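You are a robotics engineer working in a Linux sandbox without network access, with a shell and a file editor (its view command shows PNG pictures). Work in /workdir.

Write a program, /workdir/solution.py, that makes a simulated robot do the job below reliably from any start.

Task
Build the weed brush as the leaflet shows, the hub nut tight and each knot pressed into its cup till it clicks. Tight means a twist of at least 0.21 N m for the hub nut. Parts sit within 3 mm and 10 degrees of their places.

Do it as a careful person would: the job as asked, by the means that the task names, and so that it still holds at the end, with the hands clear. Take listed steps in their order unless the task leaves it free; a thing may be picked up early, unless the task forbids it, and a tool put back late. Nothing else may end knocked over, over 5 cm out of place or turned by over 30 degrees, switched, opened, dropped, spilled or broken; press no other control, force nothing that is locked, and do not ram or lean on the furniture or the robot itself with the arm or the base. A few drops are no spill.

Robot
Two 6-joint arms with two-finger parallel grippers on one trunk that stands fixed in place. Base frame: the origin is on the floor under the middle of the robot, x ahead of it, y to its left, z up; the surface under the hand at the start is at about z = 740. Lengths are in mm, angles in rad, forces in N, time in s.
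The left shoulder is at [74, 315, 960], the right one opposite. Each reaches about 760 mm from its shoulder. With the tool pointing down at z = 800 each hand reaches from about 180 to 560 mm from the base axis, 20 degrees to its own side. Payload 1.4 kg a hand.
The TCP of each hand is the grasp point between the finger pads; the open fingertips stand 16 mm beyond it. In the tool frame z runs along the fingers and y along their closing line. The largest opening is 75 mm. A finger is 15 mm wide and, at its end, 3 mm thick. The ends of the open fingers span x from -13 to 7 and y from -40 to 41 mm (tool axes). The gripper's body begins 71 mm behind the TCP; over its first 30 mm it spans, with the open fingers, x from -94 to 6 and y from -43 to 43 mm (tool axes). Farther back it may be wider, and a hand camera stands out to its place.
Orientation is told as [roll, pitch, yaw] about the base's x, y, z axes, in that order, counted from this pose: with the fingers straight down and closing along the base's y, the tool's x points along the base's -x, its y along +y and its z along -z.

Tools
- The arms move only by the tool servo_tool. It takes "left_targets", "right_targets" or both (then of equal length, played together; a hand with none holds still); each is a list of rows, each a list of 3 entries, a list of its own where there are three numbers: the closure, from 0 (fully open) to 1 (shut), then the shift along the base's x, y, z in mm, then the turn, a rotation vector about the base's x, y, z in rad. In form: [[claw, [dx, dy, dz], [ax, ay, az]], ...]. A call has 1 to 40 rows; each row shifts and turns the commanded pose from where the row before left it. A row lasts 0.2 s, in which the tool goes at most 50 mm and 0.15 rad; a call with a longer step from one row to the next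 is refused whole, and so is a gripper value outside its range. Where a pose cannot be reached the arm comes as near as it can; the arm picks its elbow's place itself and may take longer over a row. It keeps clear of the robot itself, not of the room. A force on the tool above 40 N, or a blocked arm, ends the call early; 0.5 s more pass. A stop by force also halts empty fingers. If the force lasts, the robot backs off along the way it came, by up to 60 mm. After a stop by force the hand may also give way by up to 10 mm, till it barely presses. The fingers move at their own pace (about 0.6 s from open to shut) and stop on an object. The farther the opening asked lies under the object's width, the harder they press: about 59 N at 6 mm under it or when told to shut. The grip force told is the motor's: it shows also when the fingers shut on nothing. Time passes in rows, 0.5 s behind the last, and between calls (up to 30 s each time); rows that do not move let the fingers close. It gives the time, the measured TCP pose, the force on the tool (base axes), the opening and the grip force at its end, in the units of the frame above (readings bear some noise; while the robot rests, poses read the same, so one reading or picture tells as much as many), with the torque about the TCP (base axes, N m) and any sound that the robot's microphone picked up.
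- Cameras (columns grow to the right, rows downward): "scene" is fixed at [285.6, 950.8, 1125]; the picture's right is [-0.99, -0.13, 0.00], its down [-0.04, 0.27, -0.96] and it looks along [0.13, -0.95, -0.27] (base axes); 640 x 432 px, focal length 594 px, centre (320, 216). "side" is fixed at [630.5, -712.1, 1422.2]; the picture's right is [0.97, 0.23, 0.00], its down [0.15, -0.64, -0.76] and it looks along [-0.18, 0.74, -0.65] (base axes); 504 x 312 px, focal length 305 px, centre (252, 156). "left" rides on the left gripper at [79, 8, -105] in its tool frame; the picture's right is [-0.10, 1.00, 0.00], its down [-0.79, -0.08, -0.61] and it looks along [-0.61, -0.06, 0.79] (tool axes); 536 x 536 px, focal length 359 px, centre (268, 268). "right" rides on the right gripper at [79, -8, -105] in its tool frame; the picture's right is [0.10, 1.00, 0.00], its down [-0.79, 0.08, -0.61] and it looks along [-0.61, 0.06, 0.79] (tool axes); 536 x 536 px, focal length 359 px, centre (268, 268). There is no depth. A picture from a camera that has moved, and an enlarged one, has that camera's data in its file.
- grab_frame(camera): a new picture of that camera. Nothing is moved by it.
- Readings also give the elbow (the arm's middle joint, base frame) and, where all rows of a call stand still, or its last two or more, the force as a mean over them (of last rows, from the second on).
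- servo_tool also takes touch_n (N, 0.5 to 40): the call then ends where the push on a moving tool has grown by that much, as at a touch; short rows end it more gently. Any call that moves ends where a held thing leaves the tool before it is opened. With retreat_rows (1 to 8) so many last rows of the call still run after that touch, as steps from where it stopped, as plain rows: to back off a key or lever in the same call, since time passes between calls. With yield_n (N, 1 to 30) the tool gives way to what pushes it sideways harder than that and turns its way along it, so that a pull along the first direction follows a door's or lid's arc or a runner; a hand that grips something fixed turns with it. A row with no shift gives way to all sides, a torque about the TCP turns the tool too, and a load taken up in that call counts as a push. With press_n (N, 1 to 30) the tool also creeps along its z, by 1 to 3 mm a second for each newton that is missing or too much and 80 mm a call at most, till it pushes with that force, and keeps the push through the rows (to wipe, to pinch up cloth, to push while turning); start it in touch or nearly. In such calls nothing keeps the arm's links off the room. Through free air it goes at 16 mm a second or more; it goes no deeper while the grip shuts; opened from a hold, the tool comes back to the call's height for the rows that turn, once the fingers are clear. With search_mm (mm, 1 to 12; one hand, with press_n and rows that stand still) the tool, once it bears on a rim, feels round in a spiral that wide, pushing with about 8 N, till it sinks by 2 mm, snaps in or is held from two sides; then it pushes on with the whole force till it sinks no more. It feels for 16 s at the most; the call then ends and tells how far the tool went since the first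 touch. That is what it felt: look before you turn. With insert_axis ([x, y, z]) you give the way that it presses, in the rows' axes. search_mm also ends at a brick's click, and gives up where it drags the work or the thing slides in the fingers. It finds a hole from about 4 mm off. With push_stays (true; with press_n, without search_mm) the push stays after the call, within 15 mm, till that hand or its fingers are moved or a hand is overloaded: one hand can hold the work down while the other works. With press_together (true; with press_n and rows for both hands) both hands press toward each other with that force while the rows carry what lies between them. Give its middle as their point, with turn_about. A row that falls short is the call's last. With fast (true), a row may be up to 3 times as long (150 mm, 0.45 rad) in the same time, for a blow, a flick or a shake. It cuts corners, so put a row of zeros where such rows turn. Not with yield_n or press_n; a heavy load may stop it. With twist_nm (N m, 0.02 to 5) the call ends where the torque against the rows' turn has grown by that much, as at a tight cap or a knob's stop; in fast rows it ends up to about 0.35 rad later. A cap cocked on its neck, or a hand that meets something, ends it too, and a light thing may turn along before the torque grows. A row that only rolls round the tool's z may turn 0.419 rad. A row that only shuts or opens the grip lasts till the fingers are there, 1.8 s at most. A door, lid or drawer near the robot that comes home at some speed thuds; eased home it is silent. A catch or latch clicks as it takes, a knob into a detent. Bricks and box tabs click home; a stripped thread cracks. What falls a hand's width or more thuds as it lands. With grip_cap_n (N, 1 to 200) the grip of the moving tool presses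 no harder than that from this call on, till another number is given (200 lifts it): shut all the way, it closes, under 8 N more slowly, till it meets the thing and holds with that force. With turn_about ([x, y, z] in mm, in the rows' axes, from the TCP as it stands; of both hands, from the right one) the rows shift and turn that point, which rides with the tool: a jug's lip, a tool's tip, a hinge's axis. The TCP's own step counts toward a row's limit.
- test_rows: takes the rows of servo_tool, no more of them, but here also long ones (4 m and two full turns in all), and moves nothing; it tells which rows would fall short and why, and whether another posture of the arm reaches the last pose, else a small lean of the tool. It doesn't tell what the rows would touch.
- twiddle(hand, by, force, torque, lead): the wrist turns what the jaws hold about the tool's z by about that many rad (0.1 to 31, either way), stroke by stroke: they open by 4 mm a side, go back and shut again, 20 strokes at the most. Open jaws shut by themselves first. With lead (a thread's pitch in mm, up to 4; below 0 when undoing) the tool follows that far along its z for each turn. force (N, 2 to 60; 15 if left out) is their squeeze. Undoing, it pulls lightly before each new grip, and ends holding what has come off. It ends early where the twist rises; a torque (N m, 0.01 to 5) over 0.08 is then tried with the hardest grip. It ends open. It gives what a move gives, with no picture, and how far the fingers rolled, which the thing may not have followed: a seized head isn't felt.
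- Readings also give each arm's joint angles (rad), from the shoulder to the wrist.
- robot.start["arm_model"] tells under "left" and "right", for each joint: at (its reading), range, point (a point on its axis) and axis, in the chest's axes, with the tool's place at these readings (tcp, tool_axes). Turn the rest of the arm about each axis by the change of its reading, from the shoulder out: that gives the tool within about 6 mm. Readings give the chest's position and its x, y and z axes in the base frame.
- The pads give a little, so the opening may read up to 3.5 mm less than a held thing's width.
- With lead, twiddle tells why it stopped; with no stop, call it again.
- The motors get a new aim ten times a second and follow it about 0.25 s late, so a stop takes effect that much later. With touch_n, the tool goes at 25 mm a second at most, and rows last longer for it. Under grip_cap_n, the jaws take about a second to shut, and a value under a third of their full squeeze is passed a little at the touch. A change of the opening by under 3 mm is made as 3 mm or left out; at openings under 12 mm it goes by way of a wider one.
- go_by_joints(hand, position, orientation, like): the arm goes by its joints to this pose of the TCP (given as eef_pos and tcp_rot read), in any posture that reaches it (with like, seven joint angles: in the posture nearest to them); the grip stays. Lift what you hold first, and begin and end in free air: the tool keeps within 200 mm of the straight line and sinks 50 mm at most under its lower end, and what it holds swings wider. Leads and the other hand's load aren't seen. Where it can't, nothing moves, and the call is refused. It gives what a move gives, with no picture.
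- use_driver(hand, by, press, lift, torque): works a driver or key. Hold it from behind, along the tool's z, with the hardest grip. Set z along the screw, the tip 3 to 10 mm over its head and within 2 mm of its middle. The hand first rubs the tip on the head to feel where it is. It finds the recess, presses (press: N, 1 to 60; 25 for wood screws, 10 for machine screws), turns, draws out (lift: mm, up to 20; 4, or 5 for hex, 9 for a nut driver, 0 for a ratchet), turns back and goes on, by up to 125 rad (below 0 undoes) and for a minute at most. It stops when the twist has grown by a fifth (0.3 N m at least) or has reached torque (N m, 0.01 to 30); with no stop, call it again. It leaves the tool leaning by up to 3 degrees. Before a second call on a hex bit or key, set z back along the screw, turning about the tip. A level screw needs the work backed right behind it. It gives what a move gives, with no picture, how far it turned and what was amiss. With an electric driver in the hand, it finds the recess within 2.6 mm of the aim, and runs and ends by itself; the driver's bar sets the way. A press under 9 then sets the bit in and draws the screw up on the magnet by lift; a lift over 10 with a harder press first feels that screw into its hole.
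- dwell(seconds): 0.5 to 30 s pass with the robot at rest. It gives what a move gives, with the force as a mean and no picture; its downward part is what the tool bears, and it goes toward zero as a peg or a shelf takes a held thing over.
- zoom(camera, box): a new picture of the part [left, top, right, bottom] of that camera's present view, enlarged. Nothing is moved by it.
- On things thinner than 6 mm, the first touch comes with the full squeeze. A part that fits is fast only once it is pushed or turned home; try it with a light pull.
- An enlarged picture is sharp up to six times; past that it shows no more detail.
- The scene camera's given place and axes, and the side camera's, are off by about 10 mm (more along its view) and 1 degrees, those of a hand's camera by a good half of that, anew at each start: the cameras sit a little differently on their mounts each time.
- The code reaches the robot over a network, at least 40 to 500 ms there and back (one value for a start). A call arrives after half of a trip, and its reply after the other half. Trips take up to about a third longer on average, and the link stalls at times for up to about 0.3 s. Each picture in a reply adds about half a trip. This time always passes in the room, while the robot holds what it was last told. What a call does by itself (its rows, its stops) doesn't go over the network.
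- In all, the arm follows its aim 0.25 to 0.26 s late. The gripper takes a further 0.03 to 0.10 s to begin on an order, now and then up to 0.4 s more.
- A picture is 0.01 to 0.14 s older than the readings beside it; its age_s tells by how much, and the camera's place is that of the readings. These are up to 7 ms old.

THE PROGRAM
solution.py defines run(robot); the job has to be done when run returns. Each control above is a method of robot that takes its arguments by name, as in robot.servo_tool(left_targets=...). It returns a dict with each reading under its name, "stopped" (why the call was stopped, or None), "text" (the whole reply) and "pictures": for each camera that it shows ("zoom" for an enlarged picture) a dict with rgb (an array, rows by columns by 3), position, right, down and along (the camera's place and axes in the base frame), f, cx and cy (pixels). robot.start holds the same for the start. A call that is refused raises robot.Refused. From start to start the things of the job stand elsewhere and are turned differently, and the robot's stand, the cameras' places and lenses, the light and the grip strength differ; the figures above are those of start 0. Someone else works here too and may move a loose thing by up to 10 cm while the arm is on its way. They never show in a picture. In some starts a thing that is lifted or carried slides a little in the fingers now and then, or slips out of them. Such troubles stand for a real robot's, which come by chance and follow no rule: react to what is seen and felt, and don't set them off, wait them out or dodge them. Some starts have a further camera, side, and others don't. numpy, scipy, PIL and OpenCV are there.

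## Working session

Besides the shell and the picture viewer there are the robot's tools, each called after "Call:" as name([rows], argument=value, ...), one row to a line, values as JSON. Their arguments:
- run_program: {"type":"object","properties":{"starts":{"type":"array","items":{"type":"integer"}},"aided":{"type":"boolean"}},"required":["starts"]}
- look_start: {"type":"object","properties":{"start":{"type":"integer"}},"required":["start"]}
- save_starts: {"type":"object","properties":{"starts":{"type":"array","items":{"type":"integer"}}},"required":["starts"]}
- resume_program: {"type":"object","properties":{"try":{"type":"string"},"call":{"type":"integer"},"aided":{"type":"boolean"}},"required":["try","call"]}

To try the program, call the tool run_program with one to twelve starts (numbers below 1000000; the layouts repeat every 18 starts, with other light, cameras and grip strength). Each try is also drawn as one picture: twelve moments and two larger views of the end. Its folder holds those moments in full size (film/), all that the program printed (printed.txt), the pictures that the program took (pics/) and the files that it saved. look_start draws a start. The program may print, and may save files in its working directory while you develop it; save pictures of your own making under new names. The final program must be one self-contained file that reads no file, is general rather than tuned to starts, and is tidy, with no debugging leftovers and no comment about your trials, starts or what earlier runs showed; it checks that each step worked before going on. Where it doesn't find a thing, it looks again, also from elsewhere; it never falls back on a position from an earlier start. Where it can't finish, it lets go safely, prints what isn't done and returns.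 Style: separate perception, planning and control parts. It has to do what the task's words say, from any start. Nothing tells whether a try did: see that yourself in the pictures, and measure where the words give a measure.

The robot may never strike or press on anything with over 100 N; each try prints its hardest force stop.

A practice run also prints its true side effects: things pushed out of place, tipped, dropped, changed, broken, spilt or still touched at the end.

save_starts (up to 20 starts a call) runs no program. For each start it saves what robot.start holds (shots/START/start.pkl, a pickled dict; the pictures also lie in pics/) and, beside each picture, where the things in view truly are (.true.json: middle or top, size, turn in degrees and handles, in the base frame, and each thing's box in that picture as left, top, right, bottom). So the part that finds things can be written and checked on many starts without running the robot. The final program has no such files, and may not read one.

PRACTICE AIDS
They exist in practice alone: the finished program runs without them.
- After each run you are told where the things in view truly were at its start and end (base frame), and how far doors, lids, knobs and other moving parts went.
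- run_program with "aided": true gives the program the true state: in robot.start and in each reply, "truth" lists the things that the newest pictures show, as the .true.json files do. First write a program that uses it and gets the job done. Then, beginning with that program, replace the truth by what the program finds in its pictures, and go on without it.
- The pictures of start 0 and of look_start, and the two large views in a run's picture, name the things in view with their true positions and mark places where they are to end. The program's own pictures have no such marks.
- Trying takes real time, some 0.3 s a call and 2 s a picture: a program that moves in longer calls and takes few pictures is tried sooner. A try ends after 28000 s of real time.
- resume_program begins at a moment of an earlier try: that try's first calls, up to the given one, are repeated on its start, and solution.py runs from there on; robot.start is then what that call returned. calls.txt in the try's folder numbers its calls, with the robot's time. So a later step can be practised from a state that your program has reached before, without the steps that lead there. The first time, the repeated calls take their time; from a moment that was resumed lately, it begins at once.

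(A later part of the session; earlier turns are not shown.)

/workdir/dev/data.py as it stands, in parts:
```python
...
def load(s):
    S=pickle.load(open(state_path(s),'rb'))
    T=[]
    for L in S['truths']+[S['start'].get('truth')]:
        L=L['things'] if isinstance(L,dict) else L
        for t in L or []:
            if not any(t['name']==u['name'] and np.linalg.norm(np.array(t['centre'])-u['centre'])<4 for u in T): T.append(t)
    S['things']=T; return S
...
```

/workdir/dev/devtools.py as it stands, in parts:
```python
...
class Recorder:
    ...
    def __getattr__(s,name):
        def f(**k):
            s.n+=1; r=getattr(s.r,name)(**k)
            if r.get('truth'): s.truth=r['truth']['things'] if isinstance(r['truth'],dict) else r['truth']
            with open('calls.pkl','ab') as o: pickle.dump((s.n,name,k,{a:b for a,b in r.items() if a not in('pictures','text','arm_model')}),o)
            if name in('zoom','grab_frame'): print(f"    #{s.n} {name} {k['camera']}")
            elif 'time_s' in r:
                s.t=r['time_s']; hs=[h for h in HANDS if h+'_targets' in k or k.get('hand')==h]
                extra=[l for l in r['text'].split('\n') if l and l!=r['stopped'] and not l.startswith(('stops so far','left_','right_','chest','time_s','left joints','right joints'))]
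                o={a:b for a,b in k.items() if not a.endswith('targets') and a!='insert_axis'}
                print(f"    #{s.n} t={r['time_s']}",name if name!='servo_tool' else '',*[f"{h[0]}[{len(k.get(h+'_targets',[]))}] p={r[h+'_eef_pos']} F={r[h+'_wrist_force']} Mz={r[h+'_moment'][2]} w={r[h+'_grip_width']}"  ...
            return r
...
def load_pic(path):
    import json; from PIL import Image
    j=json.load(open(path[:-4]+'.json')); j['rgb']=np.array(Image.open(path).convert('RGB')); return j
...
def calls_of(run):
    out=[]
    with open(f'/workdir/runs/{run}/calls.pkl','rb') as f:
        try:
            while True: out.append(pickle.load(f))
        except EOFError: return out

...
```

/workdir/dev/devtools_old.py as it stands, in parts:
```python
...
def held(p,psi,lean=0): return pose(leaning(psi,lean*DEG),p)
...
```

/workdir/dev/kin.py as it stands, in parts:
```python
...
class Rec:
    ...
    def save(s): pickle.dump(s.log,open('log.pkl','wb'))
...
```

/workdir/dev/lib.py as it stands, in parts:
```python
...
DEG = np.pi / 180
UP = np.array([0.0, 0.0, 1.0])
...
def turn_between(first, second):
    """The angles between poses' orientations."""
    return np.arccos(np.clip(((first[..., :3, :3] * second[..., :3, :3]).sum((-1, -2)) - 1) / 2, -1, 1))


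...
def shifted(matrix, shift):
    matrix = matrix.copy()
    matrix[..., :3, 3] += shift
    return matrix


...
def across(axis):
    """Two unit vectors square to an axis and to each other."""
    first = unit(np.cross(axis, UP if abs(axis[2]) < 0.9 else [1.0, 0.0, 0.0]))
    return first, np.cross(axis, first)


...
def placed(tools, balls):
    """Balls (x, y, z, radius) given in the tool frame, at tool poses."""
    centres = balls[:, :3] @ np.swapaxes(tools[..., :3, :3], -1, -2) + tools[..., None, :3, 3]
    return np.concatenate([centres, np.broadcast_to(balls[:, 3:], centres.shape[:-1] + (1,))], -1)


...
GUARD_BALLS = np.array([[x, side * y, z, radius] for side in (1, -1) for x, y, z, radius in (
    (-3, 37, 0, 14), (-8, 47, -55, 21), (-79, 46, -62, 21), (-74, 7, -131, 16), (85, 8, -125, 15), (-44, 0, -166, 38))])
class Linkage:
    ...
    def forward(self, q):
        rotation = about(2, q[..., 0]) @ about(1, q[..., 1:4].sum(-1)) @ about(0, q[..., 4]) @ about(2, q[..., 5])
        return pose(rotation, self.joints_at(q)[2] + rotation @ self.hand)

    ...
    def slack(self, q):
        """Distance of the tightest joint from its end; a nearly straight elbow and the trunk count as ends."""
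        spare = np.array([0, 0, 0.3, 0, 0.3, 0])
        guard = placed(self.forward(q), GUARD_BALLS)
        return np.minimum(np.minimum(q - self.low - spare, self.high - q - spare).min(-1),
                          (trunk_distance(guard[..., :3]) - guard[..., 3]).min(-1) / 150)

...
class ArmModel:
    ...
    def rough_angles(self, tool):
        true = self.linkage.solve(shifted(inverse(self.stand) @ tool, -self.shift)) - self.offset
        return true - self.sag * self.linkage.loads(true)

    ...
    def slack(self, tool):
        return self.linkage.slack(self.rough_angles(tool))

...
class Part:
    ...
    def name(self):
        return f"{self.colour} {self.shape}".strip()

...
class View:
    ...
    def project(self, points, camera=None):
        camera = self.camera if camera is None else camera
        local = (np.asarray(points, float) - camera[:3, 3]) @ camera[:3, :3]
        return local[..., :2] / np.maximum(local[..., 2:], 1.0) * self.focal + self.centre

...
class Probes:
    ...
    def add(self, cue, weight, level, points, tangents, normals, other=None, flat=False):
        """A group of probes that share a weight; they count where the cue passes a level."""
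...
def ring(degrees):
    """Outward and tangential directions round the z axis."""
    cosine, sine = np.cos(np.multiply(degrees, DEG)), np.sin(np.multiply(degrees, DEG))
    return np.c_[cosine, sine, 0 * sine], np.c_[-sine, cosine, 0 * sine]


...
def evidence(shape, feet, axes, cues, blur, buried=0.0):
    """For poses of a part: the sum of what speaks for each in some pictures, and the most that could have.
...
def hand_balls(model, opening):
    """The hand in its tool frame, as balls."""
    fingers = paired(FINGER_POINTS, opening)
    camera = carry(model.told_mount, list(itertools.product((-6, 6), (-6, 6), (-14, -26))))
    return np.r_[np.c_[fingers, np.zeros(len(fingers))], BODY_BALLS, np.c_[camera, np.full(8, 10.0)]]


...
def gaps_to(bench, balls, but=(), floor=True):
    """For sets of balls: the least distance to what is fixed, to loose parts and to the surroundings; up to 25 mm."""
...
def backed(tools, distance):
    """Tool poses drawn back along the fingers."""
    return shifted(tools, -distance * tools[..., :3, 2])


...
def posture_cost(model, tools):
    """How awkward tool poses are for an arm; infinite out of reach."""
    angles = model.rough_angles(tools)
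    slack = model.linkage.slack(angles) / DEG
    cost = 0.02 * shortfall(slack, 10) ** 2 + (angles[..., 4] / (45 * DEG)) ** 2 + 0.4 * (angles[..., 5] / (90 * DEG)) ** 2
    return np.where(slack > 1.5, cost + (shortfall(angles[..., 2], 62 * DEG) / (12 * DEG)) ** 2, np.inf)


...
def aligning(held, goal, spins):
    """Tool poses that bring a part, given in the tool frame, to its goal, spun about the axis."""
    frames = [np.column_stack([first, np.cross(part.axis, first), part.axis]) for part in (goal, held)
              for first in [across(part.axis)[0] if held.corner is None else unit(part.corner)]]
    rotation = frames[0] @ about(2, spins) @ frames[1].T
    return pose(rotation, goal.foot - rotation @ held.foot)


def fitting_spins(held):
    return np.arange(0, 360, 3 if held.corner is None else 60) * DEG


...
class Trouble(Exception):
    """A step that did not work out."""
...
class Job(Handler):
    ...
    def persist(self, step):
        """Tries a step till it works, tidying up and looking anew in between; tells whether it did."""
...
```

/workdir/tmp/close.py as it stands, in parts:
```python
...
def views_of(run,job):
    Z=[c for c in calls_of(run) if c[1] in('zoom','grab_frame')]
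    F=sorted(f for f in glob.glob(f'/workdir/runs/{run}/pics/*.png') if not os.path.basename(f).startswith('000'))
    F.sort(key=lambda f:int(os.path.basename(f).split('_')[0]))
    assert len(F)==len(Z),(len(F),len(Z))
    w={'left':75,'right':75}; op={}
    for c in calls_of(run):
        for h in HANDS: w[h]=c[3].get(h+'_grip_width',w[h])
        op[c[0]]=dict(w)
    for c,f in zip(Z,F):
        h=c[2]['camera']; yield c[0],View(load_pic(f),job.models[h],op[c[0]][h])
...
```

```bash
cd /workdir; cat tmp/show.sh tmp/ov.sh; tmp/ov.sh 032 | cut -c1-170 | head -220
```

```text
#!/bin/bash
# show.sh run from to
sed -n "$2,$3p" /workdir/runs/$1/out.txt | sed -e 's/the commanded pose is now the measured one//; s/stopped in row/STOP/; s/(the readings are from after the stop)//; s/  */ /g' | cut -c1-${4:-190}
#!/bin/bash
for d in /workdir/runs/$1_start*; do echo "--- $(basename $d)"; grep -nE "^(!!!|FOUND|END|GAVE|Traceback|TIGHT|=====|LAY|  REFUSED|  DISC_TURN [^0]|[a-zA-Z.]*Error)" $d/out.txt | awk -F: '/=====/{split($2,a," "); s=a[2]; next} {sub(/ \[.*/,"",$0); print "["s"] "$0}' | sed -e 's/the //g' | cut -c1-110; done
--- 032_start44
[] 78:FOUND
[2] 239:TIGHT 0.35 2166
[3] 248:  DISC_TURN -1
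[6] 345:!!! left hand was stopped: it cannot go as far
[6] 347:LAY right white knot
[6] 360:  DISC_TURN 1
[9] 580:!!! knot is no longer where it was
[9] 590:  DISC_TURN -1
[9] 631:!!! no loose white knot is to be seen
[9] 635:  DISC_TURN -1
[9] 714:!!! no loose white knot is to be seen
[9] 718:  DISC_TURN -2
[9] 759:!!! no loose white knot is to be seen
[9] 763:  DISC_TURN -2
[9] 804:!!! no loose white knot is to be seen
[9] 808:  DISC_TURN -1
[9] 887:!!! no loose white knot is to be seen
[9] 891:  DISC_TURN 1
[9] 932:!!! no loose white knot is to be seen
[9] 977:!!! no loose white knot is to be seen
[9] 981:  DISC_TURN 1
[12] 1237:  DISC_TURN 60
[13] 1350:!!! right hand was stopped: it cannot go as far
[13] 1354:LAY right brown knot
[13] 1367:  DISC_TURN -3
[16] 1610:  REFUSED WAY
[16] 1612:  REFUSED WAY
[16] 1614:  REFUSED WAY
[21] 1975:  DISC_TURN -1
[21] 1994:END t= 2757.6 free
--- 032_start45
[] 78:FOUND
[0] 105:!!! left hand cannot bring hub to its place
[0] 107:LAY left hub
[2] 308:TIGHT 0.38 2169
[3] 317:  DISC_TURN 1
[6] 469:  DISC_TURN -2
[12] 813:  DISC_TURN -1
[13] 834:  REFUSED WAY
[14] 911:!!! brown knot slipped out of left hand
[15] 982:!!! knot is no longer where it was
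[15] 1034:!!! no loose brown knot is to be seen
[15] 1117:!!! no loose brown knot is to be seen
[15] 1162:!!! no loose brown knot is to be seen
[15] 1207:!!! no loose brown knot is to be seen
[15] 1290:!!! no loose brown knot is to be seen
[15] 1335:!!! no loose brown knot is to be seen
[15] 1380:!!! no loose brown knot is to be seen
[15] 1384:  DISC_TURN -1
[15] 1463:!!! no loose brown knot is to be seen
[15] 1465:GAVE UP
[15] 1466:END t= 1918.4 free
--- 032_start54
[] 78:FOUND
[2] 273:TIGHT 0.38 2172
[10] 620:!!! left hand cannot bring brown knot to its place
[10] 622:LAY left brown knot
[10] 658:!!! left hand cannot bring brown knot to its place
[10] 660:LAY left brown knot
[10] 752:!!! left hand cannot bring brown knot to its place
[10] 754:LAY left brown knot
[10] 807:!!! right hand cannot bring brown knot to its place
[10] 809:LAY right brown knot
[10] 863:!!! right hand cannot bring brown knot to its place
[10] 865:LAY right brown knot
[11] 989:!!! brown knot is no longer where it was
[12] 1124:  DISC_TURN 60
[13] 1263:!!! brown knot does not click
[13] 1267:LAY right brown knot
[13] 1280:  DISC_TURN -70
[13] 1288:!!! brown knot is no longer where it was
[15] 1492:!!! no loose brown knot is to be seen
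[15] 1537:!!! no loose brown knot is to be seen
[15] 1620:!!! no loose brown knot is to be seen
[15] 1665:!!! no loose brown knot is to be seen
[15] 1710:!!! no loose brown knot is to be seen
[15] 1711:Traceback (most recent call last):
--- 032_start55
[] 78:FOUND
[0] 105:!!! left hand cannot bring hub to its place
[0] 107:LAY left hub
[2] 299:TIGHT 0.38 2172
[14] 861:!!! right hand did not get hold of brown knot
[14] 863:LAY left brown knot
[14] 899:!!! right hand was stopped: it cannot go as far
[14] 901:LAY left brown knot
[17] 1152:!!! left hand cannot bring black knot to its place
[17] 1154:LAY left black knot
[18] 1280:  DISC_TURN -1
[21] 1396:!!! black knot is no longer where it was
[21] 1447:!!! no loose black knot is to be seen
[21] 1530:!!! no hand can bring a black knot to a cup
[21] 1536:!!! no hand can bring a black knot to a cup
[21] 1542:!!! no hand can bring a black knot to a cup
[21] 1625:!!! no loose black knot is to be seen
[21] 1670:!!! no hand can bring a black knot to a cup
[21] 1676:!!! no hand can bring a black knot to a cup
[21] 1759:!!! no loose black knot is to be seen
[21] 1760:Traceback (most recent call last):
--- 032_start56
[] 78:FOUND
[1] 142:!!! right hand did not get hold of nut
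[2] 265:TIGHT 0.41 2169
[3] 275:  DISC_TURN 2
[9] 602:  REFUSED WAY
[12] 790:  DISC_TURN 60
[13] 836:!!! left hand cannot bring brown knot to its place
[13] 838:LAY left brown knot
[13] 959:!!! left hand cannot bring brown knot to its place
[13] 963:LAY left brown knot
[13] 975:  DISC_TURN 7
[13] 1069:!!! brown knot does not click
[13] 1073:LAY right brown knot
[13] 1086:  DISC_TURN -8
[13] 1143:!!! brown knot does not click
[13] 1147:LAY right brown knot
[13] 1160:  DISC_TURN -99
[13] 1167:!!! brown knot is no longer where it was
[14] 1303:!!! right hand did not get hold of brown knot
[14] 1308:  DISC_TURN 1
[14] 1331:  REFUSED WAY
[15] 1428:!!! no loose brown knot is to be seen
[15] 1473:!!! no loose brown knot is to be seen
[15] 1556:!!! no loose brown knot is to be seen
[15] 1601:!!! no loose brown knot is to be seen
[15] 1646:!!! no loose brown knot is to be seen
[15] 1729:!!! no loose brown knot is to be seen
[15] 1730:Traceback (most recent call last):
--- 032_start57
[] 78:FOUND
[0] 105:!!! left hand cannot bring hub to its place
[0] 107:LAY left hub
[0] 145:!!! left hand cannot bring hub to its place
[0] 147:LAY left hub
[0] 226:!!! left hand cannot bring hub to its place
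[0] 228:LAY left hub
[2] 440:TIGHT 0.35 2172
[6] 564:  DISC_TURN -1
[21] 1530:END t= 1950.0 free
--- 032_start58
[] 78:FOUND
[0] 98:!!! right hand did not get hold of hub
[0] 103:  DISC_TURN -2
[0] 111:!!! hub is no longer where it was
[2] 323:TIGHT 0.35 2169
[3] 333:  DISC_TURN -2
[6] 464:  DISC_TURN -1
[12] 793:  DISC_TURN 60
[13] 849:!!! right hand was stopped: stopped in row 8 (right hand): arm was blocked; commanded pose is now mea
[13] 851:LAY right brown knot
[13] 864:  DISC_TURN 4
[13] 917:!!! brown knot does not click
[13] 919:LAY right brown knot
[13] 932:  DISC_TURN 28
[13] 995:!!! right hand cannot bring brown knot to its place
[13] 999:LAY right brown knot
[13] 1012:  DISC_TURN 113
[13] 1018:!!! brown knot is no longer where it was
[13] 1029:  DISC_TURN 1
[13] 1047:  REFUSED WAY
[13] 1049:  REFUSED WAY
[13] 1086:!!! brown knot does not click
[13] 1090:LAY right brown knot
[13] 1103:  DISC_TURN 1
[13] 1197:!!! brown knot does not click
[13] 1201:LAY right brown knot
[13] 1214:  DISC_TURN 2
[13] 1258:!!! left hand cannot bring brown knot to its place
[13] 1260:LAY left brown knot
[13] 1272:  DISC_TURN -10
[13] 1326:!!! brown knot does not click
[13] 1330:LAY left brown knot
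[13] 1342:  DISC_TURN 1
[13] 1420:!!! brown knot does not click
[13] 1422:GAVE UP
[13] 1425:LAY right brown knot
[13] 1436:END t= 1927.7 free
--- 032_start60
[] 78:FOUND
[0] 107:!!! right hand cannot bring hub to its place
[0] 109:LAY right hub
[2] 283:TIGHT 0.37 2178
[3] 292:  DISC_TURN -1
[8] 460:!!! left hand did not get hold of white knot
[9] 556:!!! right hand did not get hold of white knot
[21] 1341:END t= 1752.5 free
--- 032_start64
[] 78:FOUND
[2] 292:TIGHT 0.39 2196
[6] 412:  DISC_TURN -2
[12] 749:!!! brown knot does not click
[12] 753:LAY right brown knot
[12] 774:!!! brown knot is no longer where it was
[16] 1117:!!! left hand cannot bring black knot to its place
[16] 1119:LAY left black knot
[16] 1173:!!! left hand cannot bring black knot to its place
[16] 1175:LAY left black knot
[16] 1244:  REFUSED WAY
[16] 1295:!!! black knot does not click
[16] 1299:LAY left black knot
[16] 1318:!!! black knot is no longer where it was
[17] 1415:  REFUSED WAY
[21] 1692:!!! no loose black knot is to be seen
[21] 1737:!!! no loose black knot is to be seen
[21] 1820:!!! no loose black knot is to be seen
[21] 1865:!!! no loose black knot is to be seen
[21] 1910:!!! no loose black knot is to be seen
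[21] 1993:!!! no loose black knot is to be seen
[21] 2038:!!! no loose black knot is to be seen
[21] 2039:Traceback (most recent call last):
--- 032_start88
[] 78:FOUND
[0] 86:!!! hub cannot be taken as planned
[0] 108:LAY left hub
[2] 316:TIGHT 0.37 2166
[4] 334:!!! white knot is no longer where it was
[6] 471:  DISC_TURN -1
[9] 594:!!! left hand did not get hold of white knot
[9] 598:  DISC_TURN -1
```

```bash
cd /workdir; tmp/ov.sh 032 | cut -c1-170 | tail -n +220; ls runs/032_start44 | head -80 | tr '\n' ' '; tmp/show.sh 032_start44 1228 1242
```

```text
[9] 598:  DISC_TURN -1
[9] 617:!!! left hand did not get hold of white knot
[10] 735:!!! brown knot is no longer where it was
[10] 746:  DISC_TURN -1
[11] 925:!!! brown knot does not go into its place
[11] 927:LAY right brown knot
[11] 940:  DISC_TURN -1
[12] 1101:  DISC_TURN -1
[15] 1225:!!! right hand did not get hold of brown knot
[15] 1240:!!! brown knot cannot be taken as planned
[18] 1491:!!! left hand was stopped: it cannot go as far
[18] 1493:LAY left black knot
[18] 1513:!!! black knot is no longer where it was
[18] 1627:  DISC_TURN -1
[20] 1701:!!! black knot cannot be taken as planned
[21] 1763:!!! no hand can bring a black knot to a cup
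[21] 1773:  DISC_TURN -1
[21] 1775:!!! no hand can bring a black knot to a cup
[21] 1776:Traceback (most recent call last):
calls.pkl calls.txt disc_1204.pkl disc_1316.pkl disc_1319.pkl disc_1322.pkl disc_1325.pkl disc_182.pkl disc_243.pkl disc_276.pkl disc_375.pkl disc_416.pkl disc_495.pkl disc_536.pkl disc_577.pkl disc_656.pkl disc_697.pkl disc_738.pkl disc_899.pkl disc_970.pkl film film.png job_1020.pkl job_1051.pkl job_1094.pkl job_1132.pkl job_1170.pkl job_1204.pkl job_121.pkl job_1233.pkl job_1269.pkl job_1325.pkl job_180.pkl job_182.pkl job_200.pkl job_220.pkl job_276.pkl job_331.pkl job_364.pkl job_77.pkl job_817.pkl job_839.pkl job_859.pkl job_899.pkl job_98.pkl out.txt pics printed.txt solution.py  #892 t=1857.3 r[6] p=[503.6, -54.0, 821.1] F=[0.0, 0.0, 5.6] Mz=0.02 w=22.4 
 #893 t=1859.8 r[8] p=[502.2, -53.7, 816.0] F=[-2.1, -0.3, 16.3] Mz=-0.06 w=22.4 ['heard: snap']
 #894 t=1862.4 r[9] p=[505.3, -53.0, 821.4] F=[-1.6, 0.2, -2.2] Mz=-0.03 w=22.4 
 #895 t=1863.7 r[2] p=[504.6, -52.4, 821.7] F=[-0.9, -0.3, 1.2] Mz=-0.03 w=34.3 
 #896 t=1865.4 r[4] p=[478.6, -67.6, 850.7] F=[2.0, 0.3, 0.1] Mz=0.01 w=34.3 
 off [-2.4 -1.7 -6.6] 0.7 elbow 106
 #897 t=1868.8 r[13] p=[276.6, -407.0, 983.6] F=[0.0, 0.5, -0.7] Mz=0.0 w=34.3 
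 #898 t=1871.7 l[10] p=[424.0, 44.5, 936.6] F=[-1.4, 1.1, -0.9] Mz=-0.04 w=74.6 
 #899 zoom left
 DISC_TURN 60
 disc (array([456.1, 28.7]), 61.46) []
SAVED job_899 t=1871.7 cpu=144 rss=289 clock=18:01
===== 13 press in brown knot 4
PICK right brown knot [ 580.31 -188.4 756.97] [-0.98 -0.11 0.15] seat 52.0 angle -65 open 36.5 cost 0.0
 #900 t=1877.9 l[12] p=[275.6, 395.9, 980.5] F=[1.6, 1.2, -1.2] Mz=0.03 w=74.6 
```

```bash
cd /workdir; tmp/show.sh 032_start45 79 125 230
```

```text
SAVED job_77 t=131.9 cpu=34 rss=284 clock=17:14
===== 0 put the drive hub on
PICK left hub [338.36 81.41 756.5 ] [0. 0. 1.] seat 8.5 angle 20 open 56.0 cost 3.5
 #78 t=155.2 l[16] p=[343.7, 132.2, 844.9] F=[-0.5, 0.6, 0.6] Mz=0.0 w=66.0 
 #79 zoom left
 #80 t=158.0 l[9] p=[317.9, 97.7, 829.6] F=[0.2, -0.1, -0.2] Mz=0.02 w=66.0 
 #81 zoom left
 seen hub [339.26 80.86 756.5 ] ax=[0. 0. 1.] tilt=0.0 corner=39.0 | ERR [ 0.5 -1.1 0.1] tilt=0 yaw=10.0 drive hub q 0.85 open 56.0 cost 3.5
 #82 t=159.9 l[4] p=[327.8, 90.0, 792.1] F=[-1.0, 0.6, -0.3] Mz=0.0 w=55.9 
 off [-0.2 1.2 -1.5] 0.2 elbow 125
 #83 t=161.1 l[3] p=[330.4, 86.0, 785.9] F=[-0.3, 0.6, 0.4] Mz=-0.01 w=55.9 
 off [ 0.1 -0.3 1.6] 0.2 elbow 125
 #84 t=162.6 l[4] p=[335.2, 81.5, 767.1] F=[-1.9, 1.6, 2.6] Mz=0.01 w=55.9 
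 off [ 0.7 -0.2 -0.3] 0.2 elbow 124
 #85 t=164.3 l[2] p=[336.8, 81.6, 766.8] F=[0.9, 0.0, 0.6] Mz=0.02 w=42.7 
 take True 42.7 part in tool [ 1.34 -1.66 8.87] [-0.35 0.01 -0.94]
 #86 t=165.6 l[3] p=[335.0, 83.3, 783.3] F=[0.5, 0.1, -0.9] Mz=0.0 w=42.7 
 off [-2.2 1.1 -0.5] 0.2 elbow 124
ENTER left [505.82 29.79 758.5 ] lean 20
 #87 t=168.3 l[10] p=[502.9, 30.3, 822.8] F=[-1.5, 1.0, 0.6] Mz=-0.01 w=42.7 
 #88 t=172.0 r[15] p=[410.2, -101.7, 936.5] F=[0.2, -1.0, -0.3] Mz=0.02 w=74.9 
 #89 zoom left
 #90 zoom right
 disc (array([506., 30.]), 0.19) []
 disc (array([505.6, 28.1]), -0.04) []
 inhand q 0.89 dfoot [-0.53 -0.29 0.55] dtop [-0.49 -0.04 0.55] hub [504.34 29.38 812.12] ax=[0.01 0.02 1. ] tilt=1.2 corner=0.1 | ERR [-0.5 0.4 0.7] tilt=1 yaw=30.0 drive hub
!!! the left hand cannot bring the hub to its place ['whole', 'go_on', 'persist', 'fit_hub', 'carry_to', 'enter', 'placing']
Trouble: the left hand cannot bring the hub to its place.
LAY left hub
 #91 t=175.8 r[11] p=[277.1, -402.7, 983.6] F=[0.3, 0.0, -0.4] Mz=-0.02 w=74.9 
 #92 t=177.8 l[7] p=[386.8, -80.3, 805.8] F=[-0.4, 0.6, 0.0] Mz=0.0 w=42.7 
 #93 t=179.1 l[3] p=[386.3, -79.7, 785.2] F=[-1.8, 0.9, 0.0] Mz=0.0 w=42.7 
 off [-0.2 1.4 -0.4] 0.1 elbow 75
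 #94 t=180.9 l[6] p=[386.8, -81.6, 771.0] F=[-0.2, 0.3, 2.6] Mz=-0.03 w=42.7 
 #95 t=182.0 l[2] p=[388.2, -83.2, 773.3] F=[-0.6, 0.0, 0.2] Mz=-0.01 w=42.7 
 #96 t=183.2 l[2] p=[388.4, -84.3, 772.9] F=[0.3, -0.8, -0.5] Mz=0.01 w=53.8 
 #97 t=184.6 l[4] p=[378.0, -71.3, 816.1] F=[0.6, -1.3, -0.5] Mz=-0.01 w=53.8 
 off [-1. 0.1 1.2] 0.1 elbow 78
 #98 t=187.5 l[11] p=[467.2, 44.8, 920.5] F=[0.7, -0.9, 0.1] Mz=0.01 w=74.6 
 #99 zoom left
 DISC_TURN 0
 disc (array([506.4, 30. ]), 0.14) []
PICK left hub [391.76 -82.2 760.15] [ 0. -0. 1.] seat 8.5 angle 15 open 56.0 cost 3.5
 #100 t=191.4 l[12] p=[350.0, -66.5, 854.2] F=[0.8, -0.6, -0.9] Mz=0.01 w=65.8 
 #101 zoom left
 #102 t=194.1 l[9] p=[383.5, -64.6, 838.1] F=[-1.3, 0.6, -0.9] Mz=0.03 w=65.8 
 #103 zoom left
```

```bash
cd /workdir; ls runs/032_start45/pics | head -12; ls runs/032_start45/pics | wc -l; cat runs/032_start45/pics/$(ls runs/032_start45/pics | grep json | sed -n 30p); head -5 runs/032_start45/calls.txt | cut -c1-200; sed -n 88,92p runs/032_start45/calls.txt | cut -c1-200; du -sh runs; df -h /workdir | tail -1; ls tmp
```

```text
000_left.json
000_left.png
000_right.json
000_right.png
000_scene.json
000_scene.png
000_side.json
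000_side.png
004_left.json
004_left.png
006_left.json
006_left.png
644
{"position": [449.7, 262.8, 988.1], "right": [0.2247, 0.9745, 0.0011], "down": [0.6344, -0.1472, 0.7588], "along": [0.7396, -0.1698, -0.6512], "f": 567.6, "cx": 250.6, "cy": 423.7, "age_s": 0.036}1 1.8 s servo_tool
2 5.1 s servo_tool
3 5.2 s grab_frame
4 7.0 s servo_tool
5 7.1 s grab_frame
88 172.0 s servo_tool
89 172.1 s zoom
90 172.3 s zoom
91 175.8 s servo_tool
92 177.8 s servo_tool
4.0G	runs
/dev/vda        252G  5.8G   76G   8% /
a.png
a.txt
b.png
b.txt
back.py
bar.py
bd.py
bd2.py
bd3.py
bdx.pkl
bench18.pkl
bench19.pkl
bench20.pkl
bench21.pkl
bench22.pkl
bench23.pkl
bench24.pkl
bench25.pkl
bench26.pkl
bench27.pkl
bench28.pkl
bench29.pkl
bench30.pkl
bench31.pkl
bench32.pkl
bench33.pkl
bench34.pkl
bench35.pkl
benches.py
blk.py
c.png
c1.py
c2.py
cal.pkl
cal0.pkl
cal1.pkl
cal10.pkl
cal16.pkl
cal2.pkl
cal2.py
cal3.pkl
cal3.py
cal4.py
chk.py
close.py
cmp.py
cols.pkl
d1.txt
d2.txt
d38.py
dbg.py
dbg2.py
dbg3.py
dbg4.py
det.py
dry.py
dry.txt
dry1.txt
dry2.txt
dryall.sh
e.py
ed.py
edge.py
edges.pkl
err.py
err2.py
err3.py
err4.py
err5.py
errs.pkl
errs2.pkl
fail.pkl
feat.py
fing.pkl
g.py
groups18.pkl
groups19.pkl
groups20.pkl
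groups21.pkl
groups22.pkl
groups23.pkl
groups24.pkl
groups25.pkl
groups26.pkl
groups27.pkl
groups28.pkl
groups29.pkl
groups30.pkl
groups31.pkl
groups32.pkl
groups33.pkl
groups34.pkl
groups35.pkl
hh.py
hh2.py
hh3.py
ho.py
holes.py
hub.py
knots18.pkl
knots19.pkl
knots20.pkl
knots21.pkl
knots22.pkl
knots23.pkl
knots24.pkl
knots25.pkl
knots26.pkl
knots27.pkl
knots28.pkl
knots29.pkl
knots30.pkl
knots31.pkl
knots32.pkl
knots33.pkl
knots34.pkl
knots35.pkl
m.png
mem.log
mem.py
miss.py
model0.pkl
model1.pkl
model3.pkl
others18.pkl
others19.pkl
others20.pkl
others21.pkl
others22.pkl
others23.pkl
others24.pkl
others25.pkl
others26.pkl
others27.pkl
others28.pkl
others29.pkl
others30.pkl
others31.pkl
others32.pkl
others33.pkl
others34.pkl
others35.pkl
ov.py
ov.sh
p1.py
p2.py
pin.py
pin1.pkl
pin3.pkl
plan.py
show.py
show.sh
sight36.pkl
sight39.pkl
sight46.pkl
src_029
stat.py
strk.py
stroke.py
t.py
t2.py
t3.py
tab.py
top.py
trk.py
trk2.py
trk3.py
yaw.py
```

```bash
cd /workdir; cp dev/lib.py tmp/lib_032.py; cp -r src tmp/src_032; ls runs/032_start45/pics | grep png | sed -n 40,50p; grep -n zoom runs/032_start45/calls.txt | sed -n 18,26p; ./py - <<'E'
from devtools import *
C=calls_of('032_start45'); print(C[88][:3], list(C[88][3].keys())); print(C[87][3].keys())
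E
cat py
```

```text
094_zoom.png
098_zoom.png
1000_zoom.png
1002_zoom.png
1004_zoom.png
1006_zoom.png
1008_zoom.png
100_zoom.png
1010_zoom.png
1012_zoom.png
1015_zoom.png
76:76 128.4 s zoom
79:79 155.3 s zoom
81:81 158.1 s zoom
89:89 172.1 s zoom
90:90 172.3 s zoom
99:99 187.6 s zoom
101:101 191.6 s zoom
103:103 194.2 s zoom
111:111 207.6 s zoom
(89, 'zoom', {'camera': 'left', 'box': [62, 0, 474, 412]}) ['stopped', '1.30 times; it has an f, cx and cy of its own', 'truth']
dict_keys(['stopped', 'time_s', 'left_eef_pos', 'left_tcp_rot', 'left_wrist_force', 'left_mean force', 'left_moment', 'left_grip_width', 'left_finger_force', 'left_joint angles', 'left_elbow', 'right_eef_pos', 'right_tcp_rot', 'right_wrist_force', 'right_mean force', 'right_moment', 'right_grip_width', 'right_finger_force', 'right_joint angles', 'right_elbow', "right joints allow a turn about the tool's z of", 'chest position', 'chest axes', 'truth'])
#!/bin/bash
cd /workdir; PYTHONPATH=/workdir/dev:/workdir:$PYTHONPATH exec python3 "$@"
```

```bash
cd /workdir; ls runs/032_start45/pics | grep png | sort -n | sed -n 38,52p | tr '\n' ' '; echo; grep -nE "zoom|grab" runs/032_start45/calls.txt | cut -d: -f1 | sed -n 34,48p | tr '\n' ' '; echo;  grep -nE "zoom|grab" runs/032_start45/calls.txt | wc -l; ls runs/032_start45/pics | grep png | wc -l; ls runs/032_start45/pics | grep png | sort -n | tail -3; tail -3 runs/032_start45/calls.txt; grep -c test_rows runs/032_start45/calls.txt
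```

```text
089_zoom.png 091_zoom.png 094_zoom.png 098_zoom.png 100_zoom.png 109_zoom.png 110_zoom.png 121_zoom.png 123_zoom.png 125_zoom.png 134_zoom.png 135_zoom.png 140_zoom.png 141_zoom.png 148_zoom.png 
72 74 76 79 81 89 90 99 101 103 111 112 116 117 123 
318
322
1108_zoom.png
1110_zoom.png
1112_zoom.png
1046 1914.6 s servo_tool
1047 1914.7 s zoom
1048 1918.4 s servo_tool
11
```

```bash
cd /workdir; cat > dev/replay.py <<'E'
"offline replay of a recorded try: replay(run, job_number, until) runs the code on the recorded replies"
from devtools import *
import re
class Done(Exception): pass
def pics_of(run,C=None):
    C=C or calls_of(run)
    files=sorted([f for f in glob.glob(f'/workdir/runs/{run}/pics/*.png') if not os.path.basename(f).startswith('000')],key=lambda f:int(os.path.basename(f).split('_')[0]))
    nums=[c[0] for c in C if c[1] in('zoom','grab_frame')]
    return dict(zip(nums,files))
class Replay:
    class Refused(Exception): pass
    def __init__(s,run,n,until=1e9):
        s.C={c[0]:c for c in calls_of(run)}; s.pics=pics_of(run,list(s.C.values())); s.n=n; s.until=until; s.truth=None; s.t=0
        s.text={}; last=0; s.refused=set()
        for l in open(f'/workdir/runs/{run}/out.txt'):
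            m=re.match(r'\s+#(\d+) ',l)
            if m: last=int(m[1]); s.text[last]=l
            elif 'REFUSED WAY' in l: last+=1; s.refused.add(last)
    def __getattr__(s,name):
        if name.startswith('__'): raise AttributeError
        def f(**k):
            s.n+=1
            if s.n>s.until: raise Done()
            n,nm,kk,r=s.C[s.n]; r=dict(r)
            assert nm==name,(s.n,nm,name)
            r.setdefault('text','short' if n in s.refused else s.text.get(n,''))
            if r.get('truth'): s.truth=r['truth']['things'] if isinstance(r['truth'],dict) else r['truth']
            if n in s.pics: r['pictures']={('zoom' if nm=='zoom' else k['camera']):load_pic(s.pics[n])}
            return r
        return f
def job_at(run,n,until=1e9):
    "the saved job at or before call n, with a replaying robot"
    nums=[int(f.split('_')[-1][:-4]) for f in glob.glob(f'/workdir/runs/{run}/job_*.pkl')]
    k=max(x for x in nums if x<=n); job=pickle.load(open(f'/workdir/runs/{run}/job_{k}.pkl','rb')); job.rig.robot=Replay(run,k,until)
    return job
def state_at(run,n,where=None):
    "replays up to and including call n; gives the job and the frames' locals at the next call (or at the first Trouble after n)"
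    job=job_at(run,n-1,n); R=job.rig.robot; out={}
    init=Trouble.__init__
    def spy(self,*a):
        init(self,*a)
        if R.n>=n: grab(sys._getframe(1)); raise Done()
    def grab(f):
        while f: out.setdefault(f.f_code.co_name,dict(f.f_locals)); f=f.f_back
    Trouble.__init__=spy; so=sys.stdout; sys.stdout=open(os.devnull,'w')
    try:
        steps=job.steps()
        for k in range(job.step,len(steps)): job.persist(steps[k][1])
    except Done:
        if not out:
            tb=sys.exc_info()[2]
            while tb.tb_next: tb=tb.tb_next
            grab(tb.tb_frame)
    finally: Trouble.__init__=init; sys.stdout=so
    return job,out
E
cat > tmp/r1.py <<'E'
from replay import *
import re
for run in sorted(glob.glob('/workdir/runs/032_start*')):
    run=os.path.basename(run); last=0; k=0
    for l in open(f'/workdir/runs/{run}/out.txt'):
        m=re.match(r'\s+#(\d+) ',l)
        if m: last=int(m[1])
        if 'DISC_TURN 60' in l: break
        if l.startswith('!!!') and 'cannot bring' in l:
            job,L=state_at(run,last); P=L['placing']; hand=P['hand']; b=job.bench
            tools=aligning(hand.held,P['goal'],fitting_spins(hand.held))
            i=turn_between(tools,hand.tool).argmin(); t=tools[i:i+1]; m=hand.model
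            way=np.stack([t,backed(t,25)]); g=gaps_to(b,placed(way,hand_balls(m,hand.opening+10)))
            q=m.rough_angles(t)[0]; ln=m.linkage; guard=placed(ln.forward(q),GUARD_BALLS)
            print(run,last,l[4:50],'near' if P['near'] is not None else 'free','lean',round(np.degrees(np.arccos(-hand.held.axis[2]))),'turn',(turn_between(t,hand.tool)/DEG).round(1),'posture',posture_cost(m,t),posture_cost(m,shifted(t,P['hover']*UP)),'gaps',[x.ravel() for x in g],'q',(q/DEG).round(),'slack',(m.slack(t)/DEG).round(1),(m.slack(shifted(t,P['hover']*UP))/DEG).round(1),flush=True)
E
time ./py tmp/r1.py
```

```text
032_start45 90 the left hand cannot bring the hub to its plac near lean 20 turn [1.2] posture [0.] [0.] gaps [array([-0.32, 16.56]), array([25., 25.]), array([25., 25.])] q [-31.  57.  67.  36.  -2.  -7.] slack [36.4] [32.3]
032_start54 395 the left hand cannot bring the brown knot to i near lean 26 turn [13.5] posture [inf] [inf] gaps [array([20., 23.]), array([25., 25.]), array([25., 25.])] q [-27.  80.   9.  59.  -3.  -1.] slack [-21.7] [-24.4]
032_start54 415 the left hand cannot bring the brown knot to i near lean 27 turn [13.9] posture [inf] [inf] gaps [array([22., 25.]), array([25., 25.]), array([25., 25.])] q [-26.  80.  10.  58.   1.  -1.] slack [-21.2] [-23.9]
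032_start54 485 the left hand cannot bring the brown knot to i near lean 21 turn [18.9] posture [inf] [inf] gaps [array([24., 25.]), array([25., 25.]), array([25., 25.])] q [-27.  80.  -3.  64.   0.  -0.] slack [-34.3] [-37.1]
032_start54 516 the right hand cannot bring the brown knot to  near lean 23 turn [21.8] posture [inf] [inf] gaps [array([21., 25.]), array([25., 25.]), array([25., 25.])] q [ 31.  80. -11.  61.   0.   4.] slack [-42.3] [-45.1]
032_start54 548 the right hand cannot bring the brown knot to  near lean 26 turn [25.] posture [inf] [inf] gaps [array([25., 25.]), array([25., 25.]), array([25., 25.])] q [ 27.  80.  -9.  60. -13.   7.] slack [-39.6] [-42.4]
032_start55 90 the left hand cannot bring the hub to its plac near lean 14 turn [0.8] posture [0.07] [0.52] gaps [array([ 0.06, 17.02]), array([25., 25.]), array([25., 25.])] q [-33.  60.  59.  43.  -2.   1.] slack [27.9] [22.4]
032_start55 705 the left hand cannot bring the black knot to i near lean 20 turn [18.6] posture [inf] [inf] gaps [array([12., 17.]), array([25., 25.]), array([25., 25.])] q [-34.  80. -11.  61.  -5.   5.] slack [-41.7] [-44.6]
032_start57 90 the left hand cannot bring the hub to its plac near lean 20 turn [0.4] posture [0.02] [0.25] gaps [array([ 0.17, 15.34]), array([25., 25.]), array([25., 25.])] q [-30.  61.  60.  43.   2.   2.] slack [29.4] [25.1]
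032_start57 112 the left hand cannot bring the hub to its plac near lean 19 turn [0.7] posture [0.09] [0.46] gaps [array([ 0.24, 16.58]), array([25., 25.]), array([25., 25.])] q [-30.  61.  58.  44.   2.   1.] slack [27.5] [23.]
032_start57 174 the left hand cannot bring the hub to its plac near lean 19 turn [0.7] posture [0.08] [0.42] gaps [array([ 0.12, 15.86]), array([25., 25.]), array([25., 25.])] q [-30.  61.  59.  44.   1.  -2.] slack [27.8] [23.3]
032_start60 91 the right hand cannot bring the hub to its pla near lean 40 turn [0.9] posture [0.] [0.] gaps [array([-0.47, 11.82]), array([25., 25.]), array([25., 25.])] q [ 41.  40. 107. -11.   0.   3.] slack [51.2] [53.4]
032_start64 700 the left hand cannot bring the black knot to i near lean 27 turn [18.5] posture [inf] [inf] gaps [array([ 8., 12.]), array([25., 25.]), array([25., 25.])] q [-20.  80.  -4.  62.   6.  11.] slack [-34.5] [-37.1]
032_start64 732 the left hand cannot bring the black knot to i near lean 19 turn [29.7] posture [inf] [inf] gaps [array([10., 18.]), array([25., 25.]), array([20.54, 25.  ])] q [-18.  81. -35.  74.  15.  14.] slack [-65.8] [-68.5]
real	1m34.169s
user	1m32.559s
sys	0m1.691s
```

```bash
cd /workdir; tmp/show.sh 032_start54 592 660 200 | grep -v " off "
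```

```text
 #382 t=833.4 r[2] p=[449.8, 0.5, 823.2] F=[0.7, -0.3, -0.3] Mz=0.0 w=34.9 
 #383 t=834.9 r[4] p=[433.8, -11.5, 860.8] F=[2.6, 2.6, -0.1] Mz=0.0 w=34.9 
SAVED job_383 t=834.9 cpu=54 rss=309 clock=17:32
===== 10 press in brown knot 1
PICK left brown knot [470.84 337.1 779.5 ] [0. 0. 1.] seat 52.0 angle 40 open 36.5 cost 1.0
 #384 t=840.1 r[14] p=[278.0, -398.7, 980.8] F=[1.3, -0.6, 0.1] Mz=0.0 w=34.9 
 #385 t=843.2 l[12] p=[423.9, 334.5, 862.3] F=[1.9, -0.1, -0.1] Mz=0.01 w=47.2 
 #386 zoom left
 seen brown knot [473.39 338.43 779.5 ] ax=[0. 0. 1.] tilt=0.0 | ERR [2.6 1.4 0.1] tilt=0 yaw=-90.0 brown knot q 0.63 open 36.5 cost 1.0
 #387 t=845.5 l[4] p=[448.9, 336.9, 829.6] F=[-1.0, 0.2, 0.3] Mz=0.02 w=37.1 
 #388 t=846.8 l[3] p=[456.8, 336.1, 824.3] F=[-1.1, -0.5, 0.5] Mz=0.03 w=37.1 
 #389 t=848.3 l[4] p=[468.8, 337.2, 810.8] F=[-0.7, 0.5, 1.3] Mz=0.01 w=37.1 
 #390 t=849.6 l[2] p=[469.0, 337.1, 810.4] F=[-1.4, 0.0, -0.6] Mz=-0.01 w=22.7 
 take True 22.7 part in tool [1.22 0.14 6.84] [-0.64 0. -0.76]
 #391 t=851.0 l[3] p=[468.4, 337.0, 826.5] F=[0.0, -0.2, 0.6] Mz=0.0 w=22.7 
ENTER left [607.43 30.66 759.5 ] lean 40
 #392 t=854.3 l[13] p=[600.2, 25.8, 851.6] F=[0.0, 0.1, 0.9] Mz=0.04 w=22.7 
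 #393 t=858.4 r[16] p=[537.7, -92.2, 952.0] F=[-0.4, 0.0, -0.6] Mz=0.01 w=74.9 
 #394 zoom left
 #395 zoom right
 disc None []
 disc (array([504.6, 28.3]), 1.06) []
 inhand q 0.33 dfoot [ 9.74 -5.76 0.69] dtop [-2.52 1.88 -1. ] brown knot [608. 28.64 817.69] ax=[-0.2 0.12 0.97] tilt=13.5 | ERR [ 6.2 -2.4 -0.7] tilt=1 yaw=-122.0 brown knot
!!! the left hand cannot bring the brown knot to its place ['run', 'whole', 'go_on', 'persist', 'fit_knot', 'enter', 'placing']
Trouble: the left hand cannot bring the brown knot to its place.
LAY left brown knot
 #396 t=862.8 r[12] p=[278.8, -402.6, 979.5] F=[0.2, -0.2, 0.9] Mz=-0.05 w=74.9 
 #397 t=865.6 l[10] p=[411.6, 223.2, 848.6] F=[-0.3, -0.9, -0.2] Mz=0.02 w=22.7 
 #398 t=867.1 l[4] p=[409.1, 223.4, 826.4] F=[0.3, 0.6, 0.4] Mz=0.01 w=22.7 
 #399 t=869.3 l[7] p=[417.9, 220.1, 818.6] F=[-0.9, 0.7, 4.0] Mz=0.01 w=22.7 
 #400 t=870.8 l[4] p=[419.1, 220.6, 820.5] F=[-0.7, -0.2, -0.7] Mz=0.0 w=22.7 
 #401 t=872.2 l[2] p=[419.3, 220.9, 820.6] F=[0.9, -0.1, -0.2] Mz=0.0 w=34.6 
 #402 t=873.8 l[4] p=[398.1, 227.4, 859.6] F=[-1.5, 0.2, -0.1] Mz=0.0 w=34.6 
 #403 t=877.6 l[15] p=[470.5, 40.1, 933.3] F=[-1.1, 1.6, -1.5] Mz=0.03 w=74.9 
 #404 zoom left
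 DISC_TURN 0
 disc (array([505.4, 29.4]), 0.7) []
PICK left brown knot [ 470.77 -164.27 779.5 ] [0. 0. 1.] seat 52.0 angle 40 open 36.5 cost 1.1
 #405 t=882.8 l[12] p=[438.7, -138.8, 865.8] F=[1.0, -1.6, -0.6] Mz=0.02 w=46.8 
 #406 zoom left
 seen brown knot [ 473.02 -168.09 779.5 ] ax=[0. 0. 1.] tilt=0.0 | ERR [ 2.2 -3.1 0.1] tilt=0 yaw=-90.0 brown knot q 0.83 open 36.5 cost 1.2
 #407 t=885.2 l[4] p=[455.4, -159.1, 836.2] F=[-4.0, 5.0, -0.2] Mz=-0.01 w=36.7 
 #408 t=886.5 l[3] p=[459.9, -164.6, 830.0] F=[-1.1, 1.6, -0.3] Mz=0.04 w=36.7 
 #409 t=888.1 l[4] p=[466.9, -174.7, 816.7] F=[-4.0, 4.2, -0.2] Mz=-0.02 w=36.7 
 #410 t=889.4 l[2] p=[467.8, -174.5, 816.5] F=[-0.3, -0.6, 1.6] Mz=-0.03 w=22.3 
 take True 22.3 part in tool [1.29 1.12 6.62] [-0.65 -0.01 -0.76]
 #411 t=890.7 l[3] p=[466.4, -173.4, 829.2] F=[1.0, 0.9, -0.1] Mz=0.03 w=22.3 
ENTER left [606.38 30.63 759.5 ] lean 40
 #412 t=893.3 l[9] p=[605.2, 28.0, 856.9] F=[3.5, -2.0, -0.2] Mz=-0.01 w=22.3 
 #413 t=897.3 r[16] p=[536.1, -91.4, 953.3] F=[-1.6, 0.1, -0.3] Mz=0.02 w=74.9 
 #414 zoom left
 #415 zoom right
 disc None []
 disc (array([504.7, 28.6]), 1.01) []
 inhand q 0.33 dfoot [ 9.23 -4.43 1.14] dtop [-4.31 0.65 -0.64] brown knot [610.87 30.21 822.2 ] ax=[-0.22 0.08 0.97] tilt=13.9 | ERR [ 5.1 -4.8 -0.2] tilt=1 yaw=-67.0 brown knot
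!!! the left hand cannot bring the brown knot to its place ['run', 'whole', 'go_on', 'persist', 'fit_knot', 'enter', 'placing']
Trouble: the left hand cannot bring the brown knot to its place.
LAY left brown knot
```

```bash
cd /workdir; cat > tmp/r2.py <<'E'
from replay import *
from PIL import Image
def draw(view,parts,size=536):
    im=view.rgb.copy()
    for p,c in parts:
        for h in OUTLINES[p.shape]:
            a=np.arange(0,360,10); pts=p.at(h[0])+h[1]*ring(a)[0][:,:2]@np.array(across(p.axis))
            for u in view.project(pts): cv2.circle(im,tuple(np.round(u).astype(int).tolist()),1,c,-1)
    return cv2.resize(im,(size,size))
if __name__=='__main__':
  rows=[]
  for a in sys.argv[1:]:
    run,n=a.split(':'); n=int(n); got={}
    f=lib.seen_in_hand
    def g(guess,pivot,cues):
        r=f(guess,pivot,cues); got.update(guess=guess,cues=cues,r=r,pivot=pivot); return r
    lib.seen_in_hand=g
    job,L=state_at(run,n); lib.seen_in_hand=f
    print(a,got['r'][1],[evidence('knot',got['guess'].foot[None],got['guess'].axis[None],[c],0.5) for c in got['cues']],[evidence('knot',got['r'][0].foot[None],got['r'][0].axis[None],[c],0.5) for c in got['cues']])
    rows.append(np.concatenate([draw(c.view,[(got['guess'],(0,255,0)),(got['r'][0],(255,0,0))],480) for c in got['cues']],1))
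  if len(rows)%2: rows.append(rows[0]*0)
  Image.fromarray(np.concatenate([np.concatenate(rows[i:i+2],1) for i in range(0,len(rows),2)])).save('tmp/a.png')
E
./py tmp/r2.py 032_start54:395 032_start54:516 032_start55:705 032_start64:700
```

```text
032_start54:395 0.32604020585544 [(array([1.38]), array([5.31])), (array([-0.32]), array([3.26]))] [(array([2.16]), array([5.29])), (array([0.77]), array([3.19]))]
032_start54:516 0.3378084064749714 [(array([0.19]), array([5.35])), (array([-1.52]), array([3.29]))] [(array([2.13]), array([5.2])), (array([0.86]), array([3.16]))]
032_start55:705 0.31661515842182014 [(array([0.04]), array([5.3])), (array([2.04]), array([3.97]))] [(array([1.09]), array([5.])), (array([2.01]), array([4.27]))]
032_start64:700 0.4220283965934215 [(array([0.99]), array([5.32])), (array([-1.23]), array([3.63]))] [(array([2.97]), array([5.17])), (array([0.96]), array([3.64]))]
```

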